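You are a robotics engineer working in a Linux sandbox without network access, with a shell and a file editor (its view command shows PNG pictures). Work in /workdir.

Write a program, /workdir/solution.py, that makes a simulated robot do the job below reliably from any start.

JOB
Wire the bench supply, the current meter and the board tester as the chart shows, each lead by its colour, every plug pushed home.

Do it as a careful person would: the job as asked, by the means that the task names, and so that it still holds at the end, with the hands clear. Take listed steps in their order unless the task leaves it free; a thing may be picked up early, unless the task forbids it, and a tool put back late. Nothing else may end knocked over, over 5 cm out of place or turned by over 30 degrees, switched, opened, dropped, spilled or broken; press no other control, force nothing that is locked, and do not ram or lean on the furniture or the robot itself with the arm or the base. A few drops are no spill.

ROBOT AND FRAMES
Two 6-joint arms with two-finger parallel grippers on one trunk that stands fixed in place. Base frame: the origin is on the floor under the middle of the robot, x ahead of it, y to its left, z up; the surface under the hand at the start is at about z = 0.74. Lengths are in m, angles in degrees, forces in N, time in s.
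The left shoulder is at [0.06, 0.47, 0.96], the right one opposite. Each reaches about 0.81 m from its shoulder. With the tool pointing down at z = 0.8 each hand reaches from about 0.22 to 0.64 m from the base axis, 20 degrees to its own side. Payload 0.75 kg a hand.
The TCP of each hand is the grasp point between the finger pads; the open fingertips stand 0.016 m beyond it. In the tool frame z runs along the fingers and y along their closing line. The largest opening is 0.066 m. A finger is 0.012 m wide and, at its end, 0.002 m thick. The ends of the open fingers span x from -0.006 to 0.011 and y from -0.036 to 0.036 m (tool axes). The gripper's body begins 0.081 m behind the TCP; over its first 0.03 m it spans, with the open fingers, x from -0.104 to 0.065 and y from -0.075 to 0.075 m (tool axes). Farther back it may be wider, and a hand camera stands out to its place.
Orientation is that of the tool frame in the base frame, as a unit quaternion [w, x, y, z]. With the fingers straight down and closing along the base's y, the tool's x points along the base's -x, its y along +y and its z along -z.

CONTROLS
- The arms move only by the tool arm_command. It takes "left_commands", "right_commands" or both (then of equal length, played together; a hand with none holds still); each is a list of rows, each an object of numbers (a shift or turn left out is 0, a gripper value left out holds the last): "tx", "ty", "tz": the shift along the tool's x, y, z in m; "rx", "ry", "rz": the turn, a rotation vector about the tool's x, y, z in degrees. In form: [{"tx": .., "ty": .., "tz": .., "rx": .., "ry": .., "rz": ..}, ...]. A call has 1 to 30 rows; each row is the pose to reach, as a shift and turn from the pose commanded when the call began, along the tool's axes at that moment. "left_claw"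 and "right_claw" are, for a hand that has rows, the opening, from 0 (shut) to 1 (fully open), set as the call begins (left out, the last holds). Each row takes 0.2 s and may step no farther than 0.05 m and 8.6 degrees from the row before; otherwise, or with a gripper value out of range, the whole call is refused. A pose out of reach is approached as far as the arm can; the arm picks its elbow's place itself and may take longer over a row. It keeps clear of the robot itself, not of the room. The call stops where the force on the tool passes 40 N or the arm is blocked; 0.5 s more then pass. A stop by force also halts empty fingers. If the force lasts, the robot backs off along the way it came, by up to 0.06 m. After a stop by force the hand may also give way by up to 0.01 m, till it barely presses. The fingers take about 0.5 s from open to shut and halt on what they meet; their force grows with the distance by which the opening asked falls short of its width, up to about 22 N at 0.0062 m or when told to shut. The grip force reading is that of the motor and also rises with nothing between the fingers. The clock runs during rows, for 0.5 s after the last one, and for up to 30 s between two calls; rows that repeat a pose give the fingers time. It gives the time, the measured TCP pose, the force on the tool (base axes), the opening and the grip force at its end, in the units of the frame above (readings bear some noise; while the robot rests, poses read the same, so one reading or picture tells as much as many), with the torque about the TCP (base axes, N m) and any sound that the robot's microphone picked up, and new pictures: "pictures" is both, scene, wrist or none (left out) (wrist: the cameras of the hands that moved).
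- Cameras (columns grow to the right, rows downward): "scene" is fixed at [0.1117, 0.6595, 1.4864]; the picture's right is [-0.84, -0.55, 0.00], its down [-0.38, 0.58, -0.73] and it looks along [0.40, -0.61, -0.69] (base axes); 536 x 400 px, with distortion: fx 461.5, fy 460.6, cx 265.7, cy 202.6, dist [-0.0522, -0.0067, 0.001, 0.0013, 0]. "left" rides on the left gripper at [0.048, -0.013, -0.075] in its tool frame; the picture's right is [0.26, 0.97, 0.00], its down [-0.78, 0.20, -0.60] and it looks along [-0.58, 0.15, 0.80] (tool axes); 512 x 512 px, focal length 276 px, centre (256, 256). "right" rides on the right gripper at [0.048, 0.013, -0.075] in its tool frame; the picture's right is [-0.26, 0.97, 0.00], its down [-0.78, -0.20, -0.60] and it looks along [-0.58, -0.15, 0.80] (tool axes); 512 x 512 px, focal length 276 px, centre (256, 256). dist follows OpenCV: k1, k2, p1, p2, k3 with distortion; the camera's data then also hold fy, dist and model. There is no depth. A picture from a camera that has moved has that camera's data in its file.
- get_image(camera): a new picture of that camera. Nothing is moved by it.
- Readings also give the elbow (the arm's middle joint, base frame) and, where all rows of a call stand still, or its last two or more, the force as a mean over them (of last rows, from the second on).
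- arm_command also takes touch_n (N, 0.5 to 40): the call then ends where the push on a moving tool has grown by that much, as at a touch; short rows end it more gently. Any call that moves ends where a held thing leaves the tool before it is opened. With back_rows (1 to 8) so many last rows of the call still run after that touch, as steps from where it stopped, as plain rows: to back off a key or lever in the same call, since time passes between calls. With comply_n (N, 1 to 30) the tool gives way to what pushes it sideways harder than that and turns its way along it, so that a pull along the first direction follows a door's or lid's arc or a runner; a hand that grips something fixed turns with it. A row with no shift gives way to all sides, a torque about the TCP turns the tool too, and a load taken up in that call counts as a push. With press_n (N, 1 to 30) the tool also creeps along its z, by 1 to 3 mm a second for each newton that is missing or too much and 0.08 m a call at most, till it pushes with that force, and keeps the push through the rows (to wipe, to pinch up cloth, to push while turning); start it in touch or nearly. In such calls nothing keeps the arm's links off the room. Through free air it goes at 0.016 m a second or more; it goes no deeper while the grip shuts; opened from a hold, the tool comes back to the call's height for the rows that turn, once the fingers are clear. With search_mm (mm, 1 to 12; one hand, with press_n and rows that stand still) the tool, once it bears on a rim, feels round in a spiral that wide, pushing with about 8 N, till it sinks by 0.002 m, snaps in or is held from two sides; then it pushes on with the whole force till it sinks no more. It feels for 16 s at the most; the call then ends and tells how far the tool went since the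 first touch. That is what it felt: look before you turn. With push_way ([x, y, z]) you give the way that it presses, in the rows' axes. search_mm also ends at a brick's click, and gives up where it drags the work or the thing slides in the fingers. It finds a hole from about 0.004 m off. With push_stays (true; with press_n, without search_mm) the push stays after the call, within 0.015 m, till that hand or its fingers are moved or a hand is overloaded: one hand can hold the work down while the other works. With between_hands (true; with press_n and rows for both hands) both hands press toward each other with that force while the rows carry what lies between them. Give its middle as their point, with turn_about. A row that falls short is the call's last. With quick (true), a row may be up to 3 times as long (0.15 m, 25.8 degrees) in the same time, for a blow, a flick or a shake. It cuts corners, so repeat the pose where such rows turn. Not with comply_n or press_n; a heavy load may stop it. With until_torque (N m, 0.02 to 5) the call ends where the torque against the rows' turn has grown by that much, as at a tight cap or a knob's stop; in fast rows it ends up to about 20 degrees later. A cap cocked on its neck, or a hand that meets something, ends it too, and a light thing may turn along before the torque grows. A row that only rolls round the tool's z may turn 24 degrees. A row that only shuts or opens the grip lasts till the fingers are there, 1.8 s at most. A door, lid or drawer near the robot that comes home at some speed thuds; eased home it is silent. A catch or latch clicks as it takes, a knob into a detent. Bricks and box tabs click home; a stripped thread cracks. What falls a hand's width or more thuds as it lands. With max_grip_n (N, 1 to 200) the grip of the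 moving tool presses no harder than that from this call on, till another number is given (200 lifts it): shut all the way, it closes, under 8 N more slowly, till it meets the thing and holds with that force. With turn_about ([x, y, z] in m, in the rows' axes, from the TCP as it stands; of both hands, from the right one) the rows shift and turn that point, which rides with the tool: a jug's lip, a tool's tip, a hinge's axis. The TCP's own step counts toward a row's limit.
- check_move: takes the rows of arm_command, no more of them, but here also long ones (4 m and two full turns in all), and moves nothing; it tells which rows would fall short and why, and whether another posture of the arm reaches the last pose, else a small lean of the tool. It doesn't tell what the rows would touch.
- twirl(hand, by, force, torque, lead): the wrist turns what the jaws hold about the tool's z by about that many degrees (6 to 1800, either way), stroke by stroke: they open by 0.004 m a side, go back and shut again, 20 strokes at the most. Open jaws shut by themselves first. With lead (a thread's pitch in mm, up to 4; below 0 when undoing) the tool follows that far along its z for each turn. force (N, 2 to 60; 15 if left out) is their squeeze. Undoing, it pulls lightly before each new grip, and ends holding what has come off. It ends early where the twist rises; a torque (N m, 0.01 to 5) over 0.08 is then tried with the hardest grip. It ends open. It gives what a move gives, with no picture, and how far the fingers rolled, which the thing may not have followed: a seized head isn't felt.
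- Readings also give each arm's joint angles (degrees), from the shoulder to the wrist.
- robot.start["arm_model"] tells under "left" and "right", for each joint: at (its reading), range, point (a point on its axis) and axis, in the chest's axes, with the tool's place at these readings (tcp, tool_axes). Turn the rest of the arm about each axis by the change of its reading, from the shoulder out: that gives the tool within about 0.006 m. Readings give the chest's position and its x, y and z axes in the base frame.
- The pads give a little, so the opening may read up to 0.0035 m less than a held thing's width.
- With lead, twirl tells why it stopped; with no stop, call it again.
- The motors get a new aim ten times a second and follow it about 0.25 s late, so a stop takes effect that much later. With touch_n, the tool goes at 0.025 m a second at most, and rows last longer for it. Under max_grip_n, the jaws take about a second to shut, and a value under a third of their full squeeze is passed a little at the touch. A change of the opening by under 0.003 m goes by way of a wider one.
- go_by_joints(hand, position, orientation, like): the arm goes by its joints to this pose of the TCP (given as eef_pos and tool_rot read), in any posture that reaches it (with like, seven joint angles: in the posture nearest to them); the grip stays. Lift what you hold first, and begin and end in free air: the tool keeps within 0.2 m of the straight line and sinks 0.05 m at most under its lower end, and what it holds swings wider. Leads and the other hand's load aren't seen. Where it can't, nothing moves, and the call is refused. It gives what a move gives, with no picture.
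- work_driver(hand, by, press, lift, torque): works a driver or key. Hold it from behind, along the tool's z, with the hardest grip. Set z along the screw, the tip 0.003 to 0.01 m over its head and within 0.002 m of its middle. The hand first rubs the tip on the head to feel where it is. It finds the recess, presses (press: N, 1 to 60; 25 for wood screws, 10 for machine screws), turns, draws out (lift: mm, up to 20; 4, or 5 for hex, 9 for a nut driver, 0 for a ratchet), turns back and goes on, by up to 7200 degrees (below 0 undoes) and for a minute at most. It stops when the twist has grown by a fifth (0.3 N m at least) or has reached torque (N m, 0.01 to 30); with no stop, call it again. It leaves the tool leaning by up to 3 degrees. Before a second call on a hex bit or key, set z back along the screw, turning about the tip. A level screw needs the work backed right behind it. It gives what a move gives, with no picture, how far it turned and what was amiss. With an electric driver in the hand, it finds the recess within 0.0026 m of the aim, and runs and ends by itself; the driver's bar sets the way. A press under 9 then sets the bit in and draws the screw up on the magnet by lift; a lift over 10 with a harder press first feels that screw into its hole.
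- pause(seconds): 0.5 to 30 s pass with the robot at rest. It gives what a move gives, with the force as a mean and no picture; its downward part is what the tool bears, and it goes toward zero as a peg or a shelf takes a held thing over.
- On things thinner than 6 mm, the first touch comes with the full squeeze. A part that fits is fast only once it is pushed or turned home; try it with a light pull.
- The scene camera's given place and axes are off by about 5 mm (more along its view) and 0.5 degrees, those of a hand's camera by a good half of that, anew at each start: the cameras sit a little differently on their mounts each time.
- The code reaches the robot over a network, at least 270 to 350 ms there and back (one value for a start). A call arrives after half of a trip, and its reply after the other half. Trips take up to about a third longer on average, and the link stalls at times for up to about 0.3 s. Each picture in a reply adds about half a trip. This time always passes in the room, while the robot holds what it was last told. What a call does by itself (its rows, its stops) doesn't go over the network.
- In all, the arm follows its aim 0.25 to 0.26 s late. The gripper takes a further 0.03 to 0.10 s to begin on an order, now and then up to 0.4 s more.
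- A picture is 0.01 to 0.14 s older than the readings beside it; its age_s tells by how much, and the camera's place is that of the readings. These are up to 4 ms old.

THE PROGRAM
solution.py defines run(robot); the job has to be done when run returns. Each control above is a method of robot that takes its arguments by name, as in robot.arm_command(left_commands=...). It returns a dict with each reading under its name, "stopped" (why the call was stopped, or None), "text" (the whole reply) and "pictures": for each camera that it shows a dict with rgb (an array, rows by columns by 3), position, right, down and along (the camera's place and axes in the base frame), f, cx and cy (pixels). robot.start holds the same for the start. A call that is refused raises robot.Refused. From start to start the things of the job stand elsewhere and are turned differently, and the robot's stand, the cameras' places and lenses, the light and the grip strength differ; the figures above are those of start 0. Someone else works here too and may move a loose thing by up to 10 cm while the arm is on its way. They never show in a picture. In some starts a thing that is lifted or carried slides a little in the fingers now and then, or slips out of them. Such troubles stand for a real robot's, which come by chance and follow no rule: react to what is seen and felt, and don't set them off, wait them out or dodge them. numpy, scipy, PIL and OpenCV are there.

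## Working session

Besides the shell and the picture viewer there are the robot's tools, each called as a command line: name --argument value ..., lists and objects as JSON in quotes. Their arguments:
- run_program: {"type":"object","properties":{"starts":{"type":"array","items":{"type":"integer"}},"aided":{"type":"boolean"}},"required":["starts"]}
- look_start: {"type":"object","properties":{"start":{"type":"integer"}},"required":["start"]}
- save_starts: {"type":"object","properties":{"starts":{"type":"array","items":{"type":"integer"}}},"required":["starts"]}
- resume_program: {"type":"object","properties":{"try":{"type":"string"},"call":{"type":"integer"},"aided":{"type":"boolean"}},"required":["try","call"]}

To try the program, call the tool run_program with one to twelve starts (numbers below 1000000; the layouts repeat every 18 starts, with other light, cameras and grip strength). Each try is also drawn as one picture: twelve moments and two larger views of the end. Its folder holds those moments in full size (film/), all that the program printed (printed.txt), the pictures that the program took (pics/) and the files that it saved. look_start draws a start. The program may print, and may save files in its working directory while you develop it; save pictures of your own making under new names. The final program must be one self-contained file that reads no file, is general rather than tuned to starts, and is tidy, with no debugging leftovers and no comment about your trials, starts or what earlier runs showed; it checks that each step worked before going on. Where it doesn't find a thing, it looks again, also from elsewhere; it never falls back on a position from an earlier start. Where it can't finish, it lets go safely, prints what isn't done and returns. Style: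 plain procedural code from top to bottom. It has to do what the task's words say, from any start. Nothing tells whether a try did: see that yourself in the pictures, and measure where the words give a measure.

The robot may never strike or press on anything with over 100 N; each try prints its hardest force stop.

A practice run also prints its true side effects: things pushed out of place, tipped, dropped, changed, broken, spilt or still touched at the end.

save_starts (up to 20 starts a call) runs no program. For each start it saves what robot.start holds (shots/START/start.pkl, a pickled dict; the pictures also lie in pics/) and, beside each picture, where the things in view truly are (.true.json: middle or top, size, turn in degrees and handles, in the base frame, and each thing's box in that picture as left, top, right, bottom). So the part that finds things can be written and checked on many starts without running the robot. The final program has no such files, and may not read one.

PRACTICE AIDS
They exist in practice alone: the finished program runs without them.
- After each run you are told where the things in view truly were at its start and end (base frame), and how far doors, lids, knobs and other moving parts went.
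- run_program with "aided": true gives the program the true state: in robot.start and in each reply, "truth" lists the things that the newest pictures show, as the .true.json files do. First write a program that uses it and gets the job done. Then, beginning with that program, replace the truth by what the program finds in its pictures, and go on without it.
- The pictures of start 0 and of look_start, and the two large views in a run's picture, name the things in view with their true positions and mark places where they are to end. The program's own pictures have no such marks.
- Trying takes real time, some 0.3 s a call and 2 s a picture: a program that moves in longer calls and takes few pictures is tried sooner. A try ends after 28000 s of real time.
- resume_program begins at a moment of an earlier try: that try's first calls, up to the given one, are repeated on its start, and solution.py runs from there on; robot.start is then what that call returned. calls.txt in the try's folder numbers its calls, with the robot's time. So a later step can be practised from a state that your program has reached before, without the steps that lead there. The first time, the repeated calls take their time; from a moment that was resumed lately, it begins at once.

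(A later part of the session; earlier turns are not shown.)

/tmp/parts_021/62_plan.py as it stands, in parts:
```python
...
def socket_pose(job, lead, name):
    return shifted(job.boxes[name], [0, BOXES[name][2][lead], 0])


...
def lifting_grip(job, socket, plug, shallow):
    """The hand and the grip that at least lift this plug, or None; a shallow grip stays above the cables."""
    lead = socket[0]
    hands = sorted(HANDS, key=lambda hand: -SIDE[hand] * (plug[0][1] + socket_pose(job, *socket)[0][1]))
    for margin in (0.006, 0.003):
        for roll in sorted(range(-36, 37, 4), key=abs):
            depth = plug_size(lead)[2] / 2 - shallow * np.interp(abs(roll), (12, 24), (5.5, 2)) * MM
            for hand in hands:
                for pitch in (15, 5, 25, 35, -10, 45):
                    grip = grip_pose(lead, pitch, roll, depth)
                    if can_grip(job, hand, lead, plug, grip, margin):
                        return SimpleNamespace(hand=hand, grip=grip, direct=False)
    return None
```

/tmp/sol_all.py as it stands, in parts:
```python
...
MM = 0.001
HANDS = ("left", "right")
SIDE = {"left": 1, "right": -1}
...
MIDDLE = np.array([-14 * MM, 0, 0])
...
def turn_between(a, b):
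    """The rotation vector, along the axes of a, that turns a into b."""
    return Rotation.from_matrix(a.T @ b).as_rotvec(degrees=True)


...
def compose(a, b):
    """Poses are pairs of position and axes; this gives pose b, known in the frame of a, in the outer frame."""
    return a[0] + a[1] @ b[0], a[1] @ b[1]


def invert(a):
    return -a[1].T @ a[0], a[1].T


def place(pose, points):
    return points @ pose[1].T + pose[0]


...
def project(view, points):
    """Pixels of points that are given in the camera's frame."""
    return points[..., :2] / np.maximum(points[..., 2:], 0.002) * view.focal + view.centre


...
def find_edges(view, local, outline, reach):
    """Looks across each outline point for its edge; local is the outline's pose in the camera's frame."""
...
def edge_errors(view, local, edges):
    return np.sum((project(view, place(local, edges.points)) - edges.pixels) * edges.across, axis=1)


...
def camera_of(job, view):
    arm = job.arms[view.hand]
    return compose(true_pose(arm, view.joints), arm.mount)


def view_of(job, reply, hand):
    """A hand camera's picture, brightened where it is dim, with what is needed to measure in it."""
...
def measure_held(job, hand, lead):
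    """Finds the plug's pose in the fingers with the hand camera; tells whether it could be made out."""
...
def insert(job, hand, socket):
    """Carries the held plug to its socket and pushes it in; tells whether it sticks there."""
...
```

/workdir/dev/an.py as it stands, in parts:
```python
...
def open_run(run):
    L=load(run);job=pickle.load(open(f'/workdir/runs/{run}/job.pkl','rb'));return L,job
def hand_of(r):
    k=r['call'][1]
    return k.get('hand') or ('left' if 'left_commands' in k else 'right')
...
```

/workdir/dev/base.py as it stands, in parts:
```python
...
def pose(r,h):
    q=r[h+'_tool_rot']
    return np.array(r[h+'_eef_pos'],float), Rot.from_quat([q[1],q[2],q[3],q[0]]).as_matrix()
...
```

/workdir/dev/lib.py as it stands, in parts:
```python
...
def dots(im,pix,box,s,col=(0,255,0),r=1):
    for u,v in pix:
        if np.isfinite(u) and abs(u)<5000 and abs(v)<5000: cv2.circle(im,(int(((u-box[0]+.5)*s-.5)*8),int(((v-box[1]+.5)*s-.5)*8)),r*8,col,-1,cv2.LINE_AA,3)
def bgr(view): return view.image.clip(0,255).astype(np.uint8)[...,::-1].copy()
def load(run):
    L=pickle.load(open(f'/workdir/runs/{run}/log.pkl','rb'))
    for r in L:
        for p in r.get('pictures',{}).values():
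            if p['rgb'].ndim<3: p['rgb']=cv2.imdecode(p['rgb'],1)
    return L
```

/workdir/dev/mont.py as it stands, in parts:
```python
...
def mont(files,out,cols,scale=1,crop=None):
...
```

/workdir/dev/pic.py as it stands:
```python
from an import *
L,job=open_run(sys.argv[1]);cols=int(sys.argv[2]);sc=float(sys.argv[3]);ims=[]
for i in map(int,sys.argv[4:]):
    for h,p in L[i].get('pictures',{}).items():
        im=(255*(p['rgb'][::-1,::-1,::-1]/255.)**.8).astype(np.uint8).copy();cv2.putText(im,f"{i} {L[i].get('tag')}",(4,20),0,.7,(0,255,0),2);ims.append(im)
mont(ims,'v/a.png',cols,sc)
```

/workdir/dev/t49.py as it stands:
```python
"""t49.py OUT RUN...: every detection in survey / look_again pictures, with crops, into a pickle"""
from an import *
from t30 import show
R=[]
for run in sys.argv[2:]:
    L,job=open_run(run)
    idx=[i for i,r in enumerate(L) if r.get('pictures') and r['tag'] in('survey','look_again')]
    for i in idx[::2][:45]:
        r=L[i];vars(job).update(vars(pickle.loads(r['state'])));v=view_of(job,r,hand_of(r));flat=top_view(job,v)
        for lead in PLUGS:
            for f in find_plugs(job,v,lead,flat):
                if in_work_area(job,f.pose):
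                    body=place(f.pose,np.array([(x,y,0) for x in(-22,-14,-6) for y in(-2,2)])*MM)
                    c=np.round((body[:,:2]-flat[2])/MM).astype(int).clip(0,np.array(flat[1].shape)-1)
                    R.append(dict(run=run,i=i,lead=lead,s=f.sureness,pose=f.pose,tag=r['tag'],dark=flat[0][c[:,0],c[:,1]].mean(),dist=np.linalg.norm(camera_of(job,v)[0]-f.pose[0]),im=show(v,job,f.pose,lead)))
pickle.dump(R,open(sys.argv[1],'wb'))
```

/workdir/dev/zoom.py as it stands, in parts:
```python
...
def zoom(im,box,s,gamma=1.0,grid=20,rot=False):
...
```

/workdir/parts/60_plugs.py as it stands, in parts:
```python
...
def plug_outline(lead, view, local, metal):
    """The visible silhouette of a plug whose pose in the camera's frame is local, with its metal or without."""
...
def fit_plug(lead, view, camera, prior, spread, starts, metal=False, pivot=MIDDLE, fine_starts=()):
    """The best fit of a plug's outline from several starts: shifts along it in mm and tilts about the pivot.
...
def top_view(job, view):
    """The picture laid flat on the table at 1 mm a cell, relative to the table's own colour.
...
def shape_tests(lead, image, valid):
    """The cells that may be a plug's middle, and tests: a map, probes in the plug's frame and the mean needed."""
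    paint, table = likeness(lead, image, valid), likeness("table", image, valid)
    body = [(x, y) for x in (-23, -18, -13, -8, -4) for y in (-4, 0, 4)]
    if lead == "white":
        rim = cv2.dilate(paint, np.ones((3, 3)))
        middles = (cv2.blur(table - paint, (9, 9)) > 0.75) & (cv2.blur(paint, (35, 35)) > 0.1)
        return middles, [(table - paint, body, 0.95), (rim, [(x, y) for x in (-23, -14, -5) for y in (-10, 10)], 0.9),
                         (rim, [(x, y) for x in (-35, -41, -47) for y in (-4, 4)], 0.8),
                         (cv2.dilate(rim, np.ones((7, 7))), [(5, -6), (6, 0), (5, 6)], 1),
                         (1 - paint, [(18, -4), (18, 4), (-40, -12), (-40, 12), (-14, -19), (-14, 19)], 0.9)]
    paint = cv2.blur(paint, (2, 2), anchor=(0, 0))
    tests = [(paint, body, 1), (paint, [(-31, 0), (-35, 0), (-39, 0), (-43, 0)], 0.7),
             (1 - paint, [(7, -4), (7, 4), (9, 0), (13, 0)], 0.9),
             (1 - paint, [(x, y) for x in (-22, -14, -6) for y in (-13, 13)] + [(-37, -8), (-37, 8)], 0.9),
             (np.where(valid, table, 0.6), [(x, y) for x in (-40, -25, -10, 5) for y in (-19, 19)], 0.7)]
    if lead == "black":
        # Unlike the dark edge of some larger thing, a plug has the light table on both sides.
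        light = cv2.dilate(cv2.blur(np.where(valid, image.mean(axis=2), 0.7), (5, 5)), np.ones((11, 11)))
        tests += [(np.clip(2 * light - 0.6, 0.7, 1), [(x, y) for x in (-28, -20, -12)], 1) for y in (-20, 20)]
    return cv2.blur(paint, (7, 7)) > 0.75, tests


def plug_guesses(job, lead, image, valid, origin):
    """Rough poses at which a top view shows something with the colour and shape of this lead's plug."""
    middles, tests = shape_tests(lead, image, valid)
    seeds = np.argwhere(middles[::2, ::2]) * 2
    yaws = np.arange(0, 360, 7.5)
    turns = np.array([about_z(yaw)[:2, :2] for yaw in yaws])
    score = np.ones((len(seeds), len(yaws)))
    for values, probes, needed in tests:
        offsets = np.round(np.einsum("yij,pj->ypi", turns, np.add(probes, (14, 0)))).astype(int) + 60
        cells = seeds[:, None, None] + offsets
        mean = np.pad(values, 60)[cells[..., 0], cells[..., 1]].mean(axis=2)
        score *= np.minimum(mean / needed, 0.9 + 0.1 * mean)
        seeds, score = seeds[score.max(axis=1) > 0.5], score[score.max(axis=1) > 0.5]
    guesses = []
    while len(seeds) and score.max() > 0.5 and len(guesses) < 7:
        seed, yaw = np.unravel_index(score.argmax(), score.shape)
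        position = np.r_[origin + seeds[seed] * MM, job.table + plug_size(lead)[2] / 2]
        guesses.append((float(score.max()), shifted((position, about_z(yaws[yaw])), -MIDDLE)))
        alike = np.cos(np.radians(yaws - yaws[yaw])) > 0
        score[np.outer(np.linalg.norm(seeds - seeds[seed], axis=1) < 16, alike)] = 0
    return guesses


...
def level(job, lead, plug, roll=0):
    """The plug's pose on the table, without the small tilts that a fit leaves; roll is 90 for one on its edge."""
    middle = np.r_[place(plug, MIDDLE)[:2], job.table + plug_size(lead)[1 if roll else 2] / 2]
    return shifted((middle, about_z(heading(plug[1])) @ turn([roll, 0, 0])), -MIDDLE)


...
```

View /workdir/v/a.png

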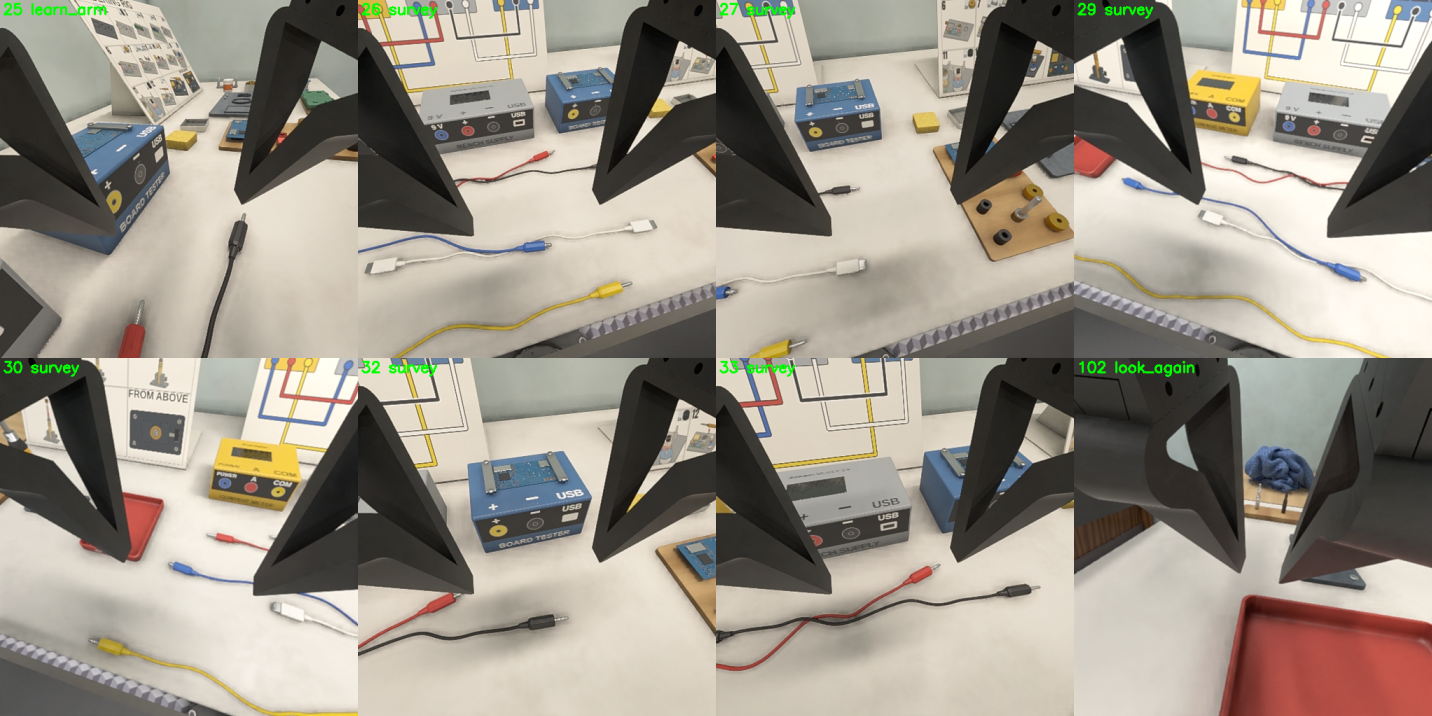

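```bash
cd /workdir && python3 - <<'E'
p='parts/60_plugs.py';s=open(p).read()
old=s[s.index('    paint = cv2.blur(paint, (2, 2), anchor=(0, 0))'):s.index('def plug_guesses')]
new='''    paint = cv2.blur(paint, (2, 2), anchor=(0, 0))
    # Unlike the edge of some larger thing, a plug has the light table on both sides.
    light = cv2.dilate(cv2.blur(np.where(valid, image.min(axis=2), 0.7), (5, 5)), np.ones((11, 11)))
    flanks = [(np.clip(2 * light - 0.6, 0.7, 1), [(x, y) for x in (-28, -20, -12)], 1) for y in (-20, 20)]
    return cv2.blur(paint, (7, 7)) > 0.75, [
        (paint, body, 1), (paint, [(-31, 0), (-35, 0), (-39, 0), (-43, 0)], 0.7),
        (1 - paint, [(7, -4), (7, 4), (9, 0), (13, 0)], 0.9),
        (1 - paint, [(x, y) for x in (-22, -14, -6) for y in (-13, 13)] + [(-37, -8), (-37, 8)], 0.9),
        (np.where(valid, table, 0.6), [(x, y) for x in (-40, -25, -10, 5) for y in (-19, 19)], 0.7), *flanks]


'''
s=s.replace(old,new);open(p,'w').write(s)
E
cat > dev/t58.py <<'E'
"""t58.py RUN lead x y calls: fit of a lying plug, with edge points"""
from an import *
L,job=open_run(sys.argv[1]);lead=sys.argv[2];P=np.array([float(sys.argv[3]),float(sys.argv[4])]);ims=[]
for i in map(int,sys.argv[5:]):
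    r=L[i];vars(job).update(vars(pickle.loads(r['state'])));v=view_of(job,r,hand_of(r));cam=camera_of(job,v)
    s,g=min(plug_guesses(job,lead,*top_view(job,v)),key=lambda g:np.linalg.norm(g[1][0][:2]-P))
    f=fit_plug(lead,v,cam,level(job,lead,g),(4,4,1,1,2,8),((0,0),(-4,0),(4,0)),lead=='white')
    loc=compose(invert(cam),f.pose);o=plug_outline(lead,v,loc,lead=='white');e=find_edges(v,loc,o,2);err=edge_errors(v,loc,e)
    print(i,round(s,2),f.count,round(f.share,2),'w %.2f in %.2f'%(np.mean(e.weight),np.mean(abs(err)<1)),f.pose[0]/MM)
    c=project(v,place(loc,MIDDLE)).astype(int);box=(c[0]-30,c[1]-25,c[0]+30,c[1]+25);im=zoom(bgr(v),box,6,.7,0)
    px=project(v,place(loc,e.points));good=(abs(err)<1)&(e.weight>.7)
    dots(im,px[good],box,6,r=2);dots(im,px[~good],box,6,(255,0,255),2);ims.append(im[::-1,::-1])
mont(ims,'v/a.png',4)
E
python3 dev/t58.py 021_start64 red 0.438 -0.12 26 32 33 64
```

```text
26 1.0 47 0.64 w 1.00 in 0.64 [ 437.40 -119.62  745.91]
32 0.97 60 0.68 w 0.89 in 0.68 [ 439.31 -120.36  746.10]
33 1.0 71 0.82 w 1.00 in 0.82 [ 438.48 -118.56  745.61]
64 1.0 47 0.64 w 1.00 in 0.64 [ 437.73 -119.18  745.98]
```

View /workdir/v/a.png

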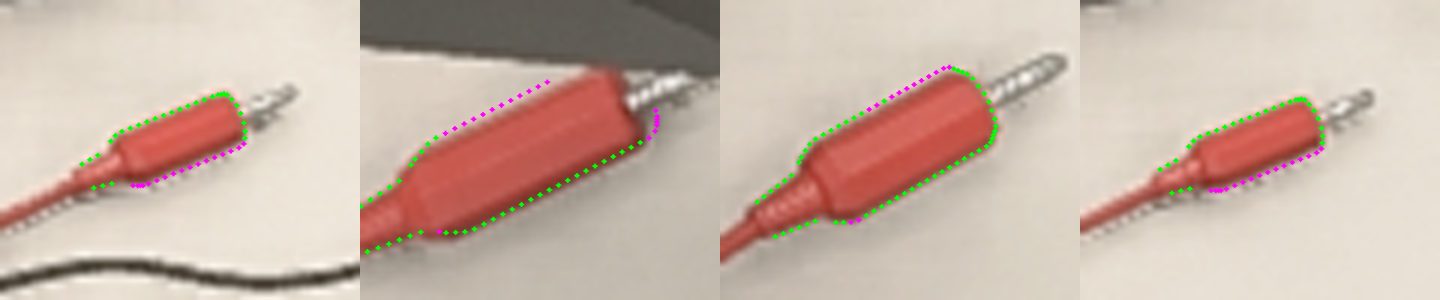

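```bash
cd /workdir && (python3 dev/t49.py /tmp/det_n21.pkl 020_start35 020_start22 020_start19 020_start48 021_start64 021_start60) &
cd /workdir && python3 dev/t49.py /tmp/det_n22.pkl 020_start11 020_start13 020_start15 020_start46 021_start71; wait
python3 - <<'E'
import pickle,numpy as np,sys,cv2
sys.path.insert(0,'dev');from mont import mont
O=pickle.load(open('/tmp/det_new1.pkl','rb'))+pickle.load(open('/tmp/det_new2.pkl','rb'))
R=pickle.load(open('/tmp/det_n21.pkl','rb'))+pickle.load(open('/tmp/det_n22.pkl','rb'))
for l in ('black','red','yellow','blue','white'):
    s=[r['s'] for r in R if r['lead']==l and r['tag']=='survey' and r['run'][:3]=='020']
    print(l,len(s),np.histogram(s,[.4,.6,.65,.7,.75,.8,.85,.9,.95,1.1])[0])
ims=[]
for o in O:
    n=max([r['s'] for r in R if (r['run'],r['i'],r['lead'])==(o['run'],o['i'],o['lead']) and np.linalg.norm(r['pose'][0]-o['pose'][0])<.02]+[0])
    if o['lead'] not in('black','white') and n<.7 and o['s']-n>.08:
        im=o['im'].copy();cv2.putText(im,f"{o['s']:.2f}>{n:.2f}",(2,22),0,.8,(0,0,255),2);ims.append(im)
for r in R:
    if r['run'][:3]=='021' and r['s']<.7 and r['lead']!='white':
        im=r['im'].copy();cv2.putText(im,f"{r['s']:.2f}",(2,22),0,.8,(255,0,0),2);ims.append(im)
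print(len(ims));mont(ims[:84],'v/a.png',14,.5)
E
```

```text
black 103 [ 7  4  4  1  3  5  4  7 68]
red 101 [ 2  2  5  8  4  2 12 24 42]
yellow 134 [ 7  1  4  3  4  4 24 26 61]
blue 139 [ 4  5 13  5  2  8  8 34 60]
white 103 [23  4  7 11  9  9 21 16  3]
84
```

View /workdir/v/a.png

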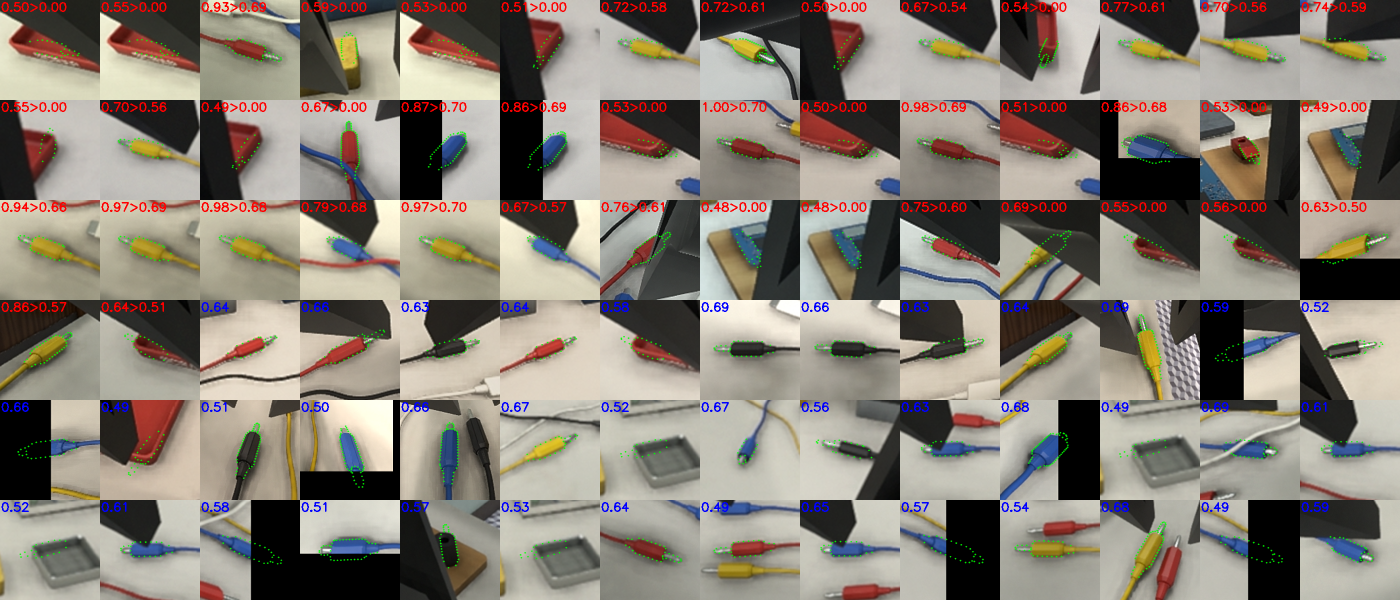

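```bash
cd /workdir && python3 - <<'E'
p='parts/60_plugs.py';s=open(p).read()
old=s[s.index('    # Unlike the edge of some larger'):s.index('    return cv2.blur(paint, (7, 7)) > 0.75, [')]
new='''    # Unlike the edge of some larger thing, a plug has the bare table on both sides.
    bare = np.clip((image.min(axis=2) - 0.65) / 0.15, 0, 1) if lead == "black" else table
    bare = cv2.dilate(cv2.blur(np.where(valid, bare, 0.3), (5, 5)), np.ones((11, 11)))
    flanks = [(0.7 + 0.3 * bare, [(x, y) for x in (-28, -20, -12)], 1) for y in (-20, 20)]
'''
s=s.replace(old,new);open(p,'w').write(s)
E
(python3 dev/t49.py /tmp/det_n21.pkl 020_start35 020_start22 020_start19 020_start48 021_start64 021_start60) &
cd /workdir && python3 dev/t49.py /tmp/det_n22.pkl 020_start11 020_start13 020_start15 020_start46 021_start71; wait
python3 - <<'E'
import pickle,numpy as np,sys,cv2
sys.path.insert(0,'dev');from mont import mont
R=pickle.load(open('/tmp/det_n21.pkl','rb'))+pickle.load(open('/tmp/det_n22.pkl','rb'))
for l in ('black','red','yellow','blue','white'):
    s=[r['s'] for r in R if r['lead']==l and r['tag']=='survey' and r['run'][:3]=='020']
    print(l,len(s),np.histogram(s,[.4,.6,.65,.7,.75,.8,.85,.9,.95,1.1])[0])
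ims=[]
for r in sorted(R,key=lambda r:-r['s']):
    if r['s']<.72 and r['lead']!='white':
        im=r['im'].copy();cv2.putText(im,f"{r['s']:.2f}",(2,26),0,1,(255,0,0),2);ims.append(im)
print(len(ims));mont(ims[:112],'v/a.png',16,.45)
E
```

```text
black 100 [ 4  4  4  1  4  4  5  6 68]
red 102 [ 3  2  3  6  3  2 10 27 46]
yellow 134 [ 7  1  0  1  3  5 11 20 86]
blue 139 [ 4  6 12  6  1  7  7 26 70]
white 103 [23  4  7 11  9  9 21 16  3]
111
```

View /workdir/v/a.png

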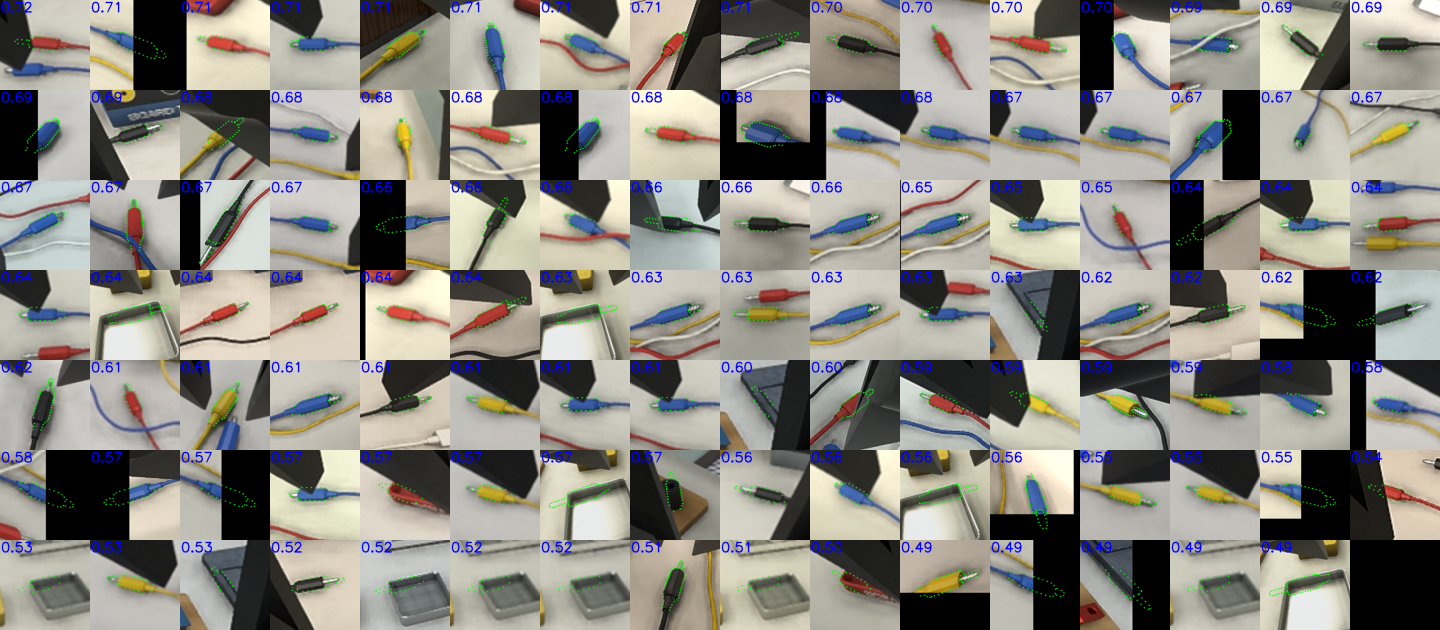

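```bash
cd /workdir && python3 - <<'E'
import pickle,numpy as np,sys,cv2
sys.path.insert(0,'dev');from mont import mont
R=pickle.load(open('/tmp/det_n21.pkl','rb'))+pickle.load(open('/tmp/det_n22.pkl','rb'))
ims=[]
for r in sorted(R,key=lambda r:-r['s']):
    if r['s']<.78 and r['lead']=='white':
        im=r['im'].copy();cv2.putText(im,f"{r['s']:.2f}",(2,26),0,1,(255,0,0),2);ims.append(im)
print(len(ims));mont(ims[:80],'v/b.png',16,.45)
E
python3 dev/ev.py 021_start66 98 160 | cut -c1-125;python3 dev/pic.py 021_start66 4 0.7 $(seq 98 135)
```

```text
78
98 clear_apron white
98   take white-supply -> right p15 r0 FETCH
98     lifting_grip  -> right p5 r-24 FETCH
98     look_again (455.5,14.7 h85) -> (455.0,16.7 h84) 158/0.87 159/0.39 158/0.85 152/0.44
100     cable_beside  -> True
100     lifting_grip  -> right p15 r-24 FETCH
100     look_again (455.0,16.7 h84) -> (455.7,17.5 h85) 179/0.81 180/0.54 161/0.81 158/0.50
101     pick_up  -> False 190/0.71
108       close_on  -> False  gap 0.0 off [ 2.7 -0.9  3. ]
111     lifting_grip  -> right p15 r-24 FETCH
111     look_again (455.7,17.5 h85) -> (467.5,13.1 h75) 180/0.49 180/0.49 162/0.21 161/0.27
112     lifting_grip  -> right p15 r-32 FETCH
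112     look_again (467.5,13.1 h75) -> (467.2,13.1 h75) 183/0.83 185/0.39 160/0.95 158/0.56
113     pick_up  -> False 182/0.96
120       close_on  -> False  gap 0.0 off [3.9 0.3 3.9]
123     lifting_grip  -> right p15 r-28 FETCH
123     look_again (467.2,13.1 h75) -> None 154/0.47 163/0.77 159/0.20 159/0.39
124     survey [white] -> None  [(410.4,-349.7 h-97)]
155     lifting_grip  -> right p15 r0 FETCH
155     look_again (410.4,-349.7 h-97) -> (410.3,-349.1 h-97) 196/0.74 185/0.40 166/0.96 146/0.53
157     pick_up  -> True 192/0.92
```

View /workdir/v/b.png

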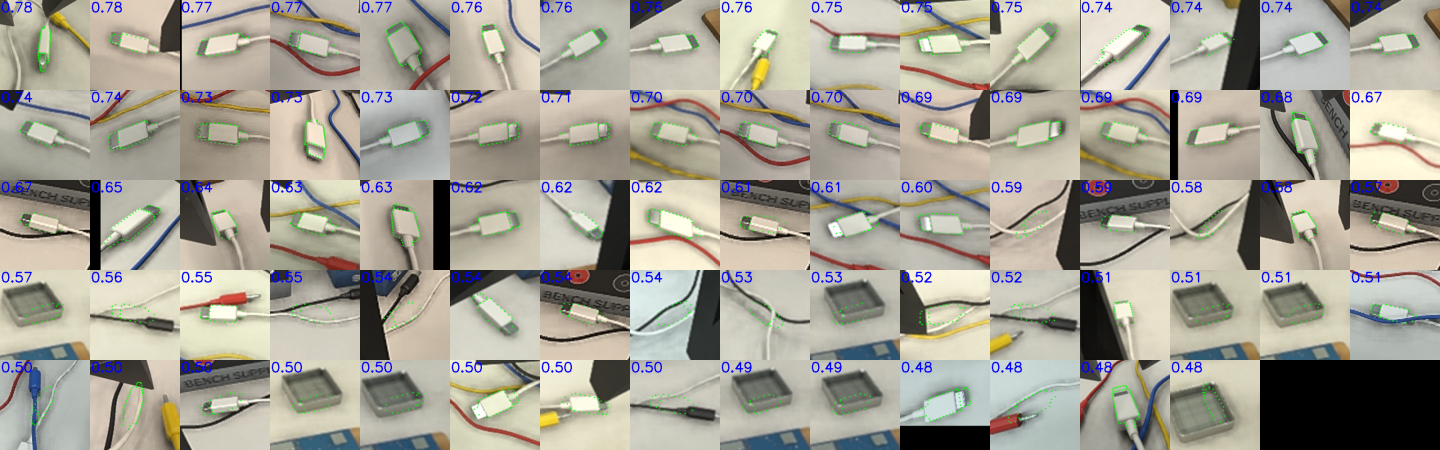

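View /workdir/v/a.png

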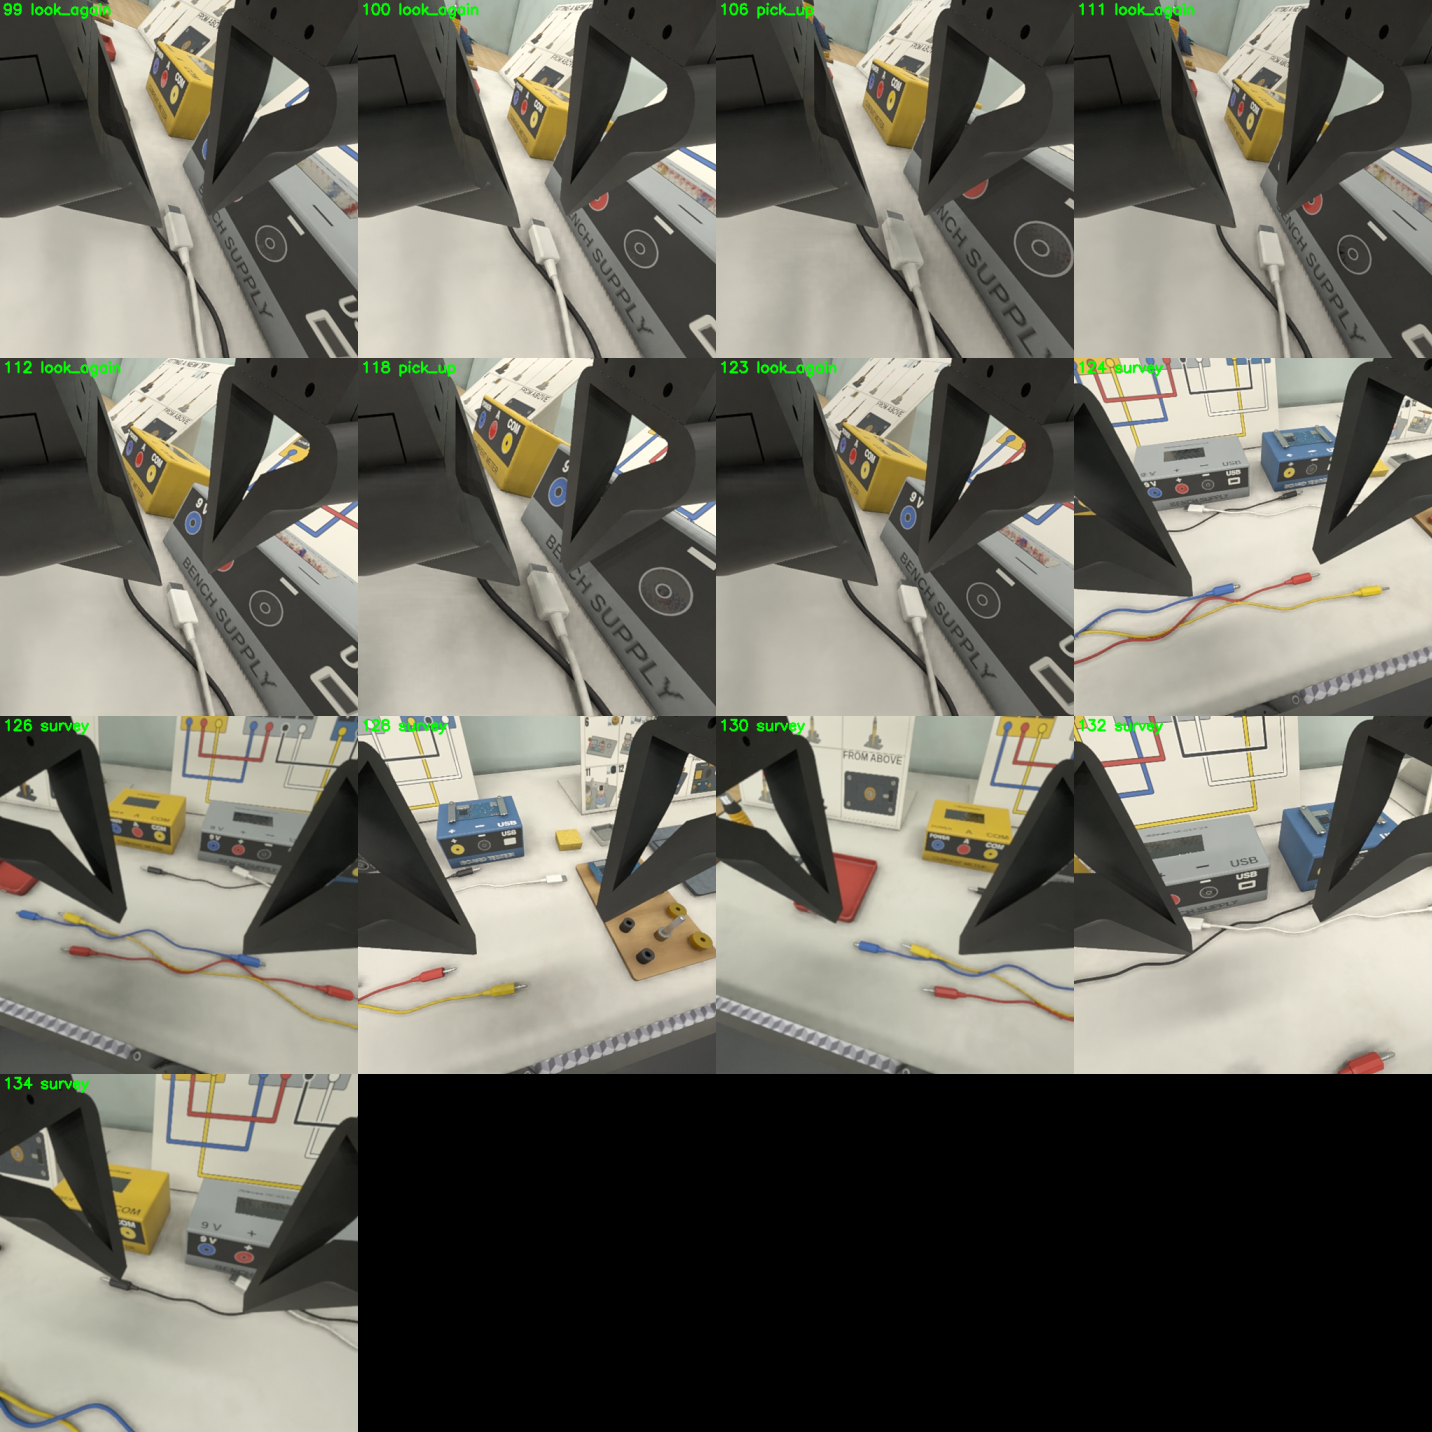

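```bash
cd /workdir && python3 - <<'E'
import glob,re,collections
S=collections.defaultdict(list)
for f in sorted(glob.glob('runs/01[7-9]*/events.txt')+glob.glob('runs/02*/events.txt')):
    lead=roll=None;hem=False
    for l in open(f):
        w=l.split()
        if len(w)<2: continue
        if w[1]=='take': lead=w[2].split('-')[0];hem=False
        if w[1]=='cable_beside' and 'True' in l: hem=True
        if w[1] in('lifting_grip','direct_grip'):
            m=re.search(r' r(-?\d+) ',l);roll=abs(int(m[1])) if m else None
        if w[1]=='pick_up' and roll is not None: S[(lead=='white',roll//4*4,hem)].append((w[3]=='True',f.split('/')[1][4:],w[0]))
for k in sorted(S):
    v=S[k];print(k,sum(a[0] for a in v),'/',len(v),[a[1][5:]+':'+a[2] for a in v if not a[0]][:12])
E
grep -h "nudge\|tow " runs/01[7-9]*/events.txt runs/02*/events.txt | wc -l; python3 dev/ev.py 020_start48
```

```text
(False, 0, False) 343 / 352 ['2:53', '28:546', '15:110', '32:411', '46:223', '56:136', '56:336', '64:135', '70:166']
(False, 0, True) 18 / 18 []
(False, 4, False) 29 / 29 []
(False, 4, True) 1 / 1 []
(False, 8, False) 2 / 2 []
(False, 12, False) 13 / 13 []
(False, 12, True) 2 / 2 []
(False, 16, False) 5 / 5 []
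(False, 20, False) 2 / 2 []
(False, 24, False) 5 / 5 []
(False, 24, True) 4 / 4 []
(False, 28, False) 3 / 3 []
(False, 28, True) 1 / 1 []
(True, 0, False) 98 / 101 ['11:96', '15:48', '46:329']
(True, 0, True) 5 / 5 []
(True, 4, False) 2 / 2 []
(True, 4, True) 1 / 1 []
(True, 12, True) 1 / 2 ['48:205']
(True, 20, True) 1 / 1 []
(True, 24, False) 0 / 2 ['30:120', '30:128']
(True, 24, True) 0 / 2 ['48:115', '66:101']
(True, 32, False) 0 / 2 ['30:137', '30:148']
(True, 32, True) 0 / 2 ['48:130', '66:113']
37
49 ~blue LPDLLPDS | 84 ~red LPDLLPDS | 112 ~white LHLP-c-L-SLP-c-L-SL-SF-NLLP-c-LLPDL-SLPDS | 250 black-supp LPIp* | 278 black-test FLLPIp* | 313 white-supp LPIp* | 343 white-test LLPIp* | 374 red-supply LPIp* | 406 red-meter LLPIp* | 443 blue-suppl LPIp* | 475 blue-meter LPIp* | 508 yellow-met LPIp* | 540 yellow-tes LPIp* | 
```

```bash
cd /workdir && python3 - <<'E'
p='parts/62_plan.py';s=open(p).read()
s=s.replace('''    lead = socket[0]
    hands = sorted(HANDS, key=lambda hand: -SIDE[hand] * (plug[0][1] + socket_pose(job, *socket)[0][1]))
    for margin in (0.006, 0.003):
        for roll in sorted(range(-36, 37, 4), key=abs):
''','''    lead = socket[0]
    hands = sorted(HANDS, key=lambda hand: -SIDE[hand] * (plug[0][1] + socket_pose(job, *socket)[0][1]))
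    steepest = 16 if lead == "white" else 36
    for margin in (0.006, 0.003):
        for roll in sorted(range(-steepest, steepest + 1, 4), key=abs):
''');open(p,'w').write(s)
E
python3 dev/build.py && awk 'length>120' parts/*.py; rm -rf /tmp/parts_022; cp -r parts /tmp/parts_022; python3 - <<'E'
import sys; sys.path.insert(0,'/workdir/dev')
from an import *
L,job=open_run('021_start68');r=L[309];vars(job).update(vars(pickle.loads(r['state'])));job.reply=r;h=hand_of(r);b=job.arms[h].held
print(measure_held(job,h,'white'),turn_between(b[1],job.arms[h].held[1]))
E
```

```text
True [-0.12 -0.04 -0.14]
```

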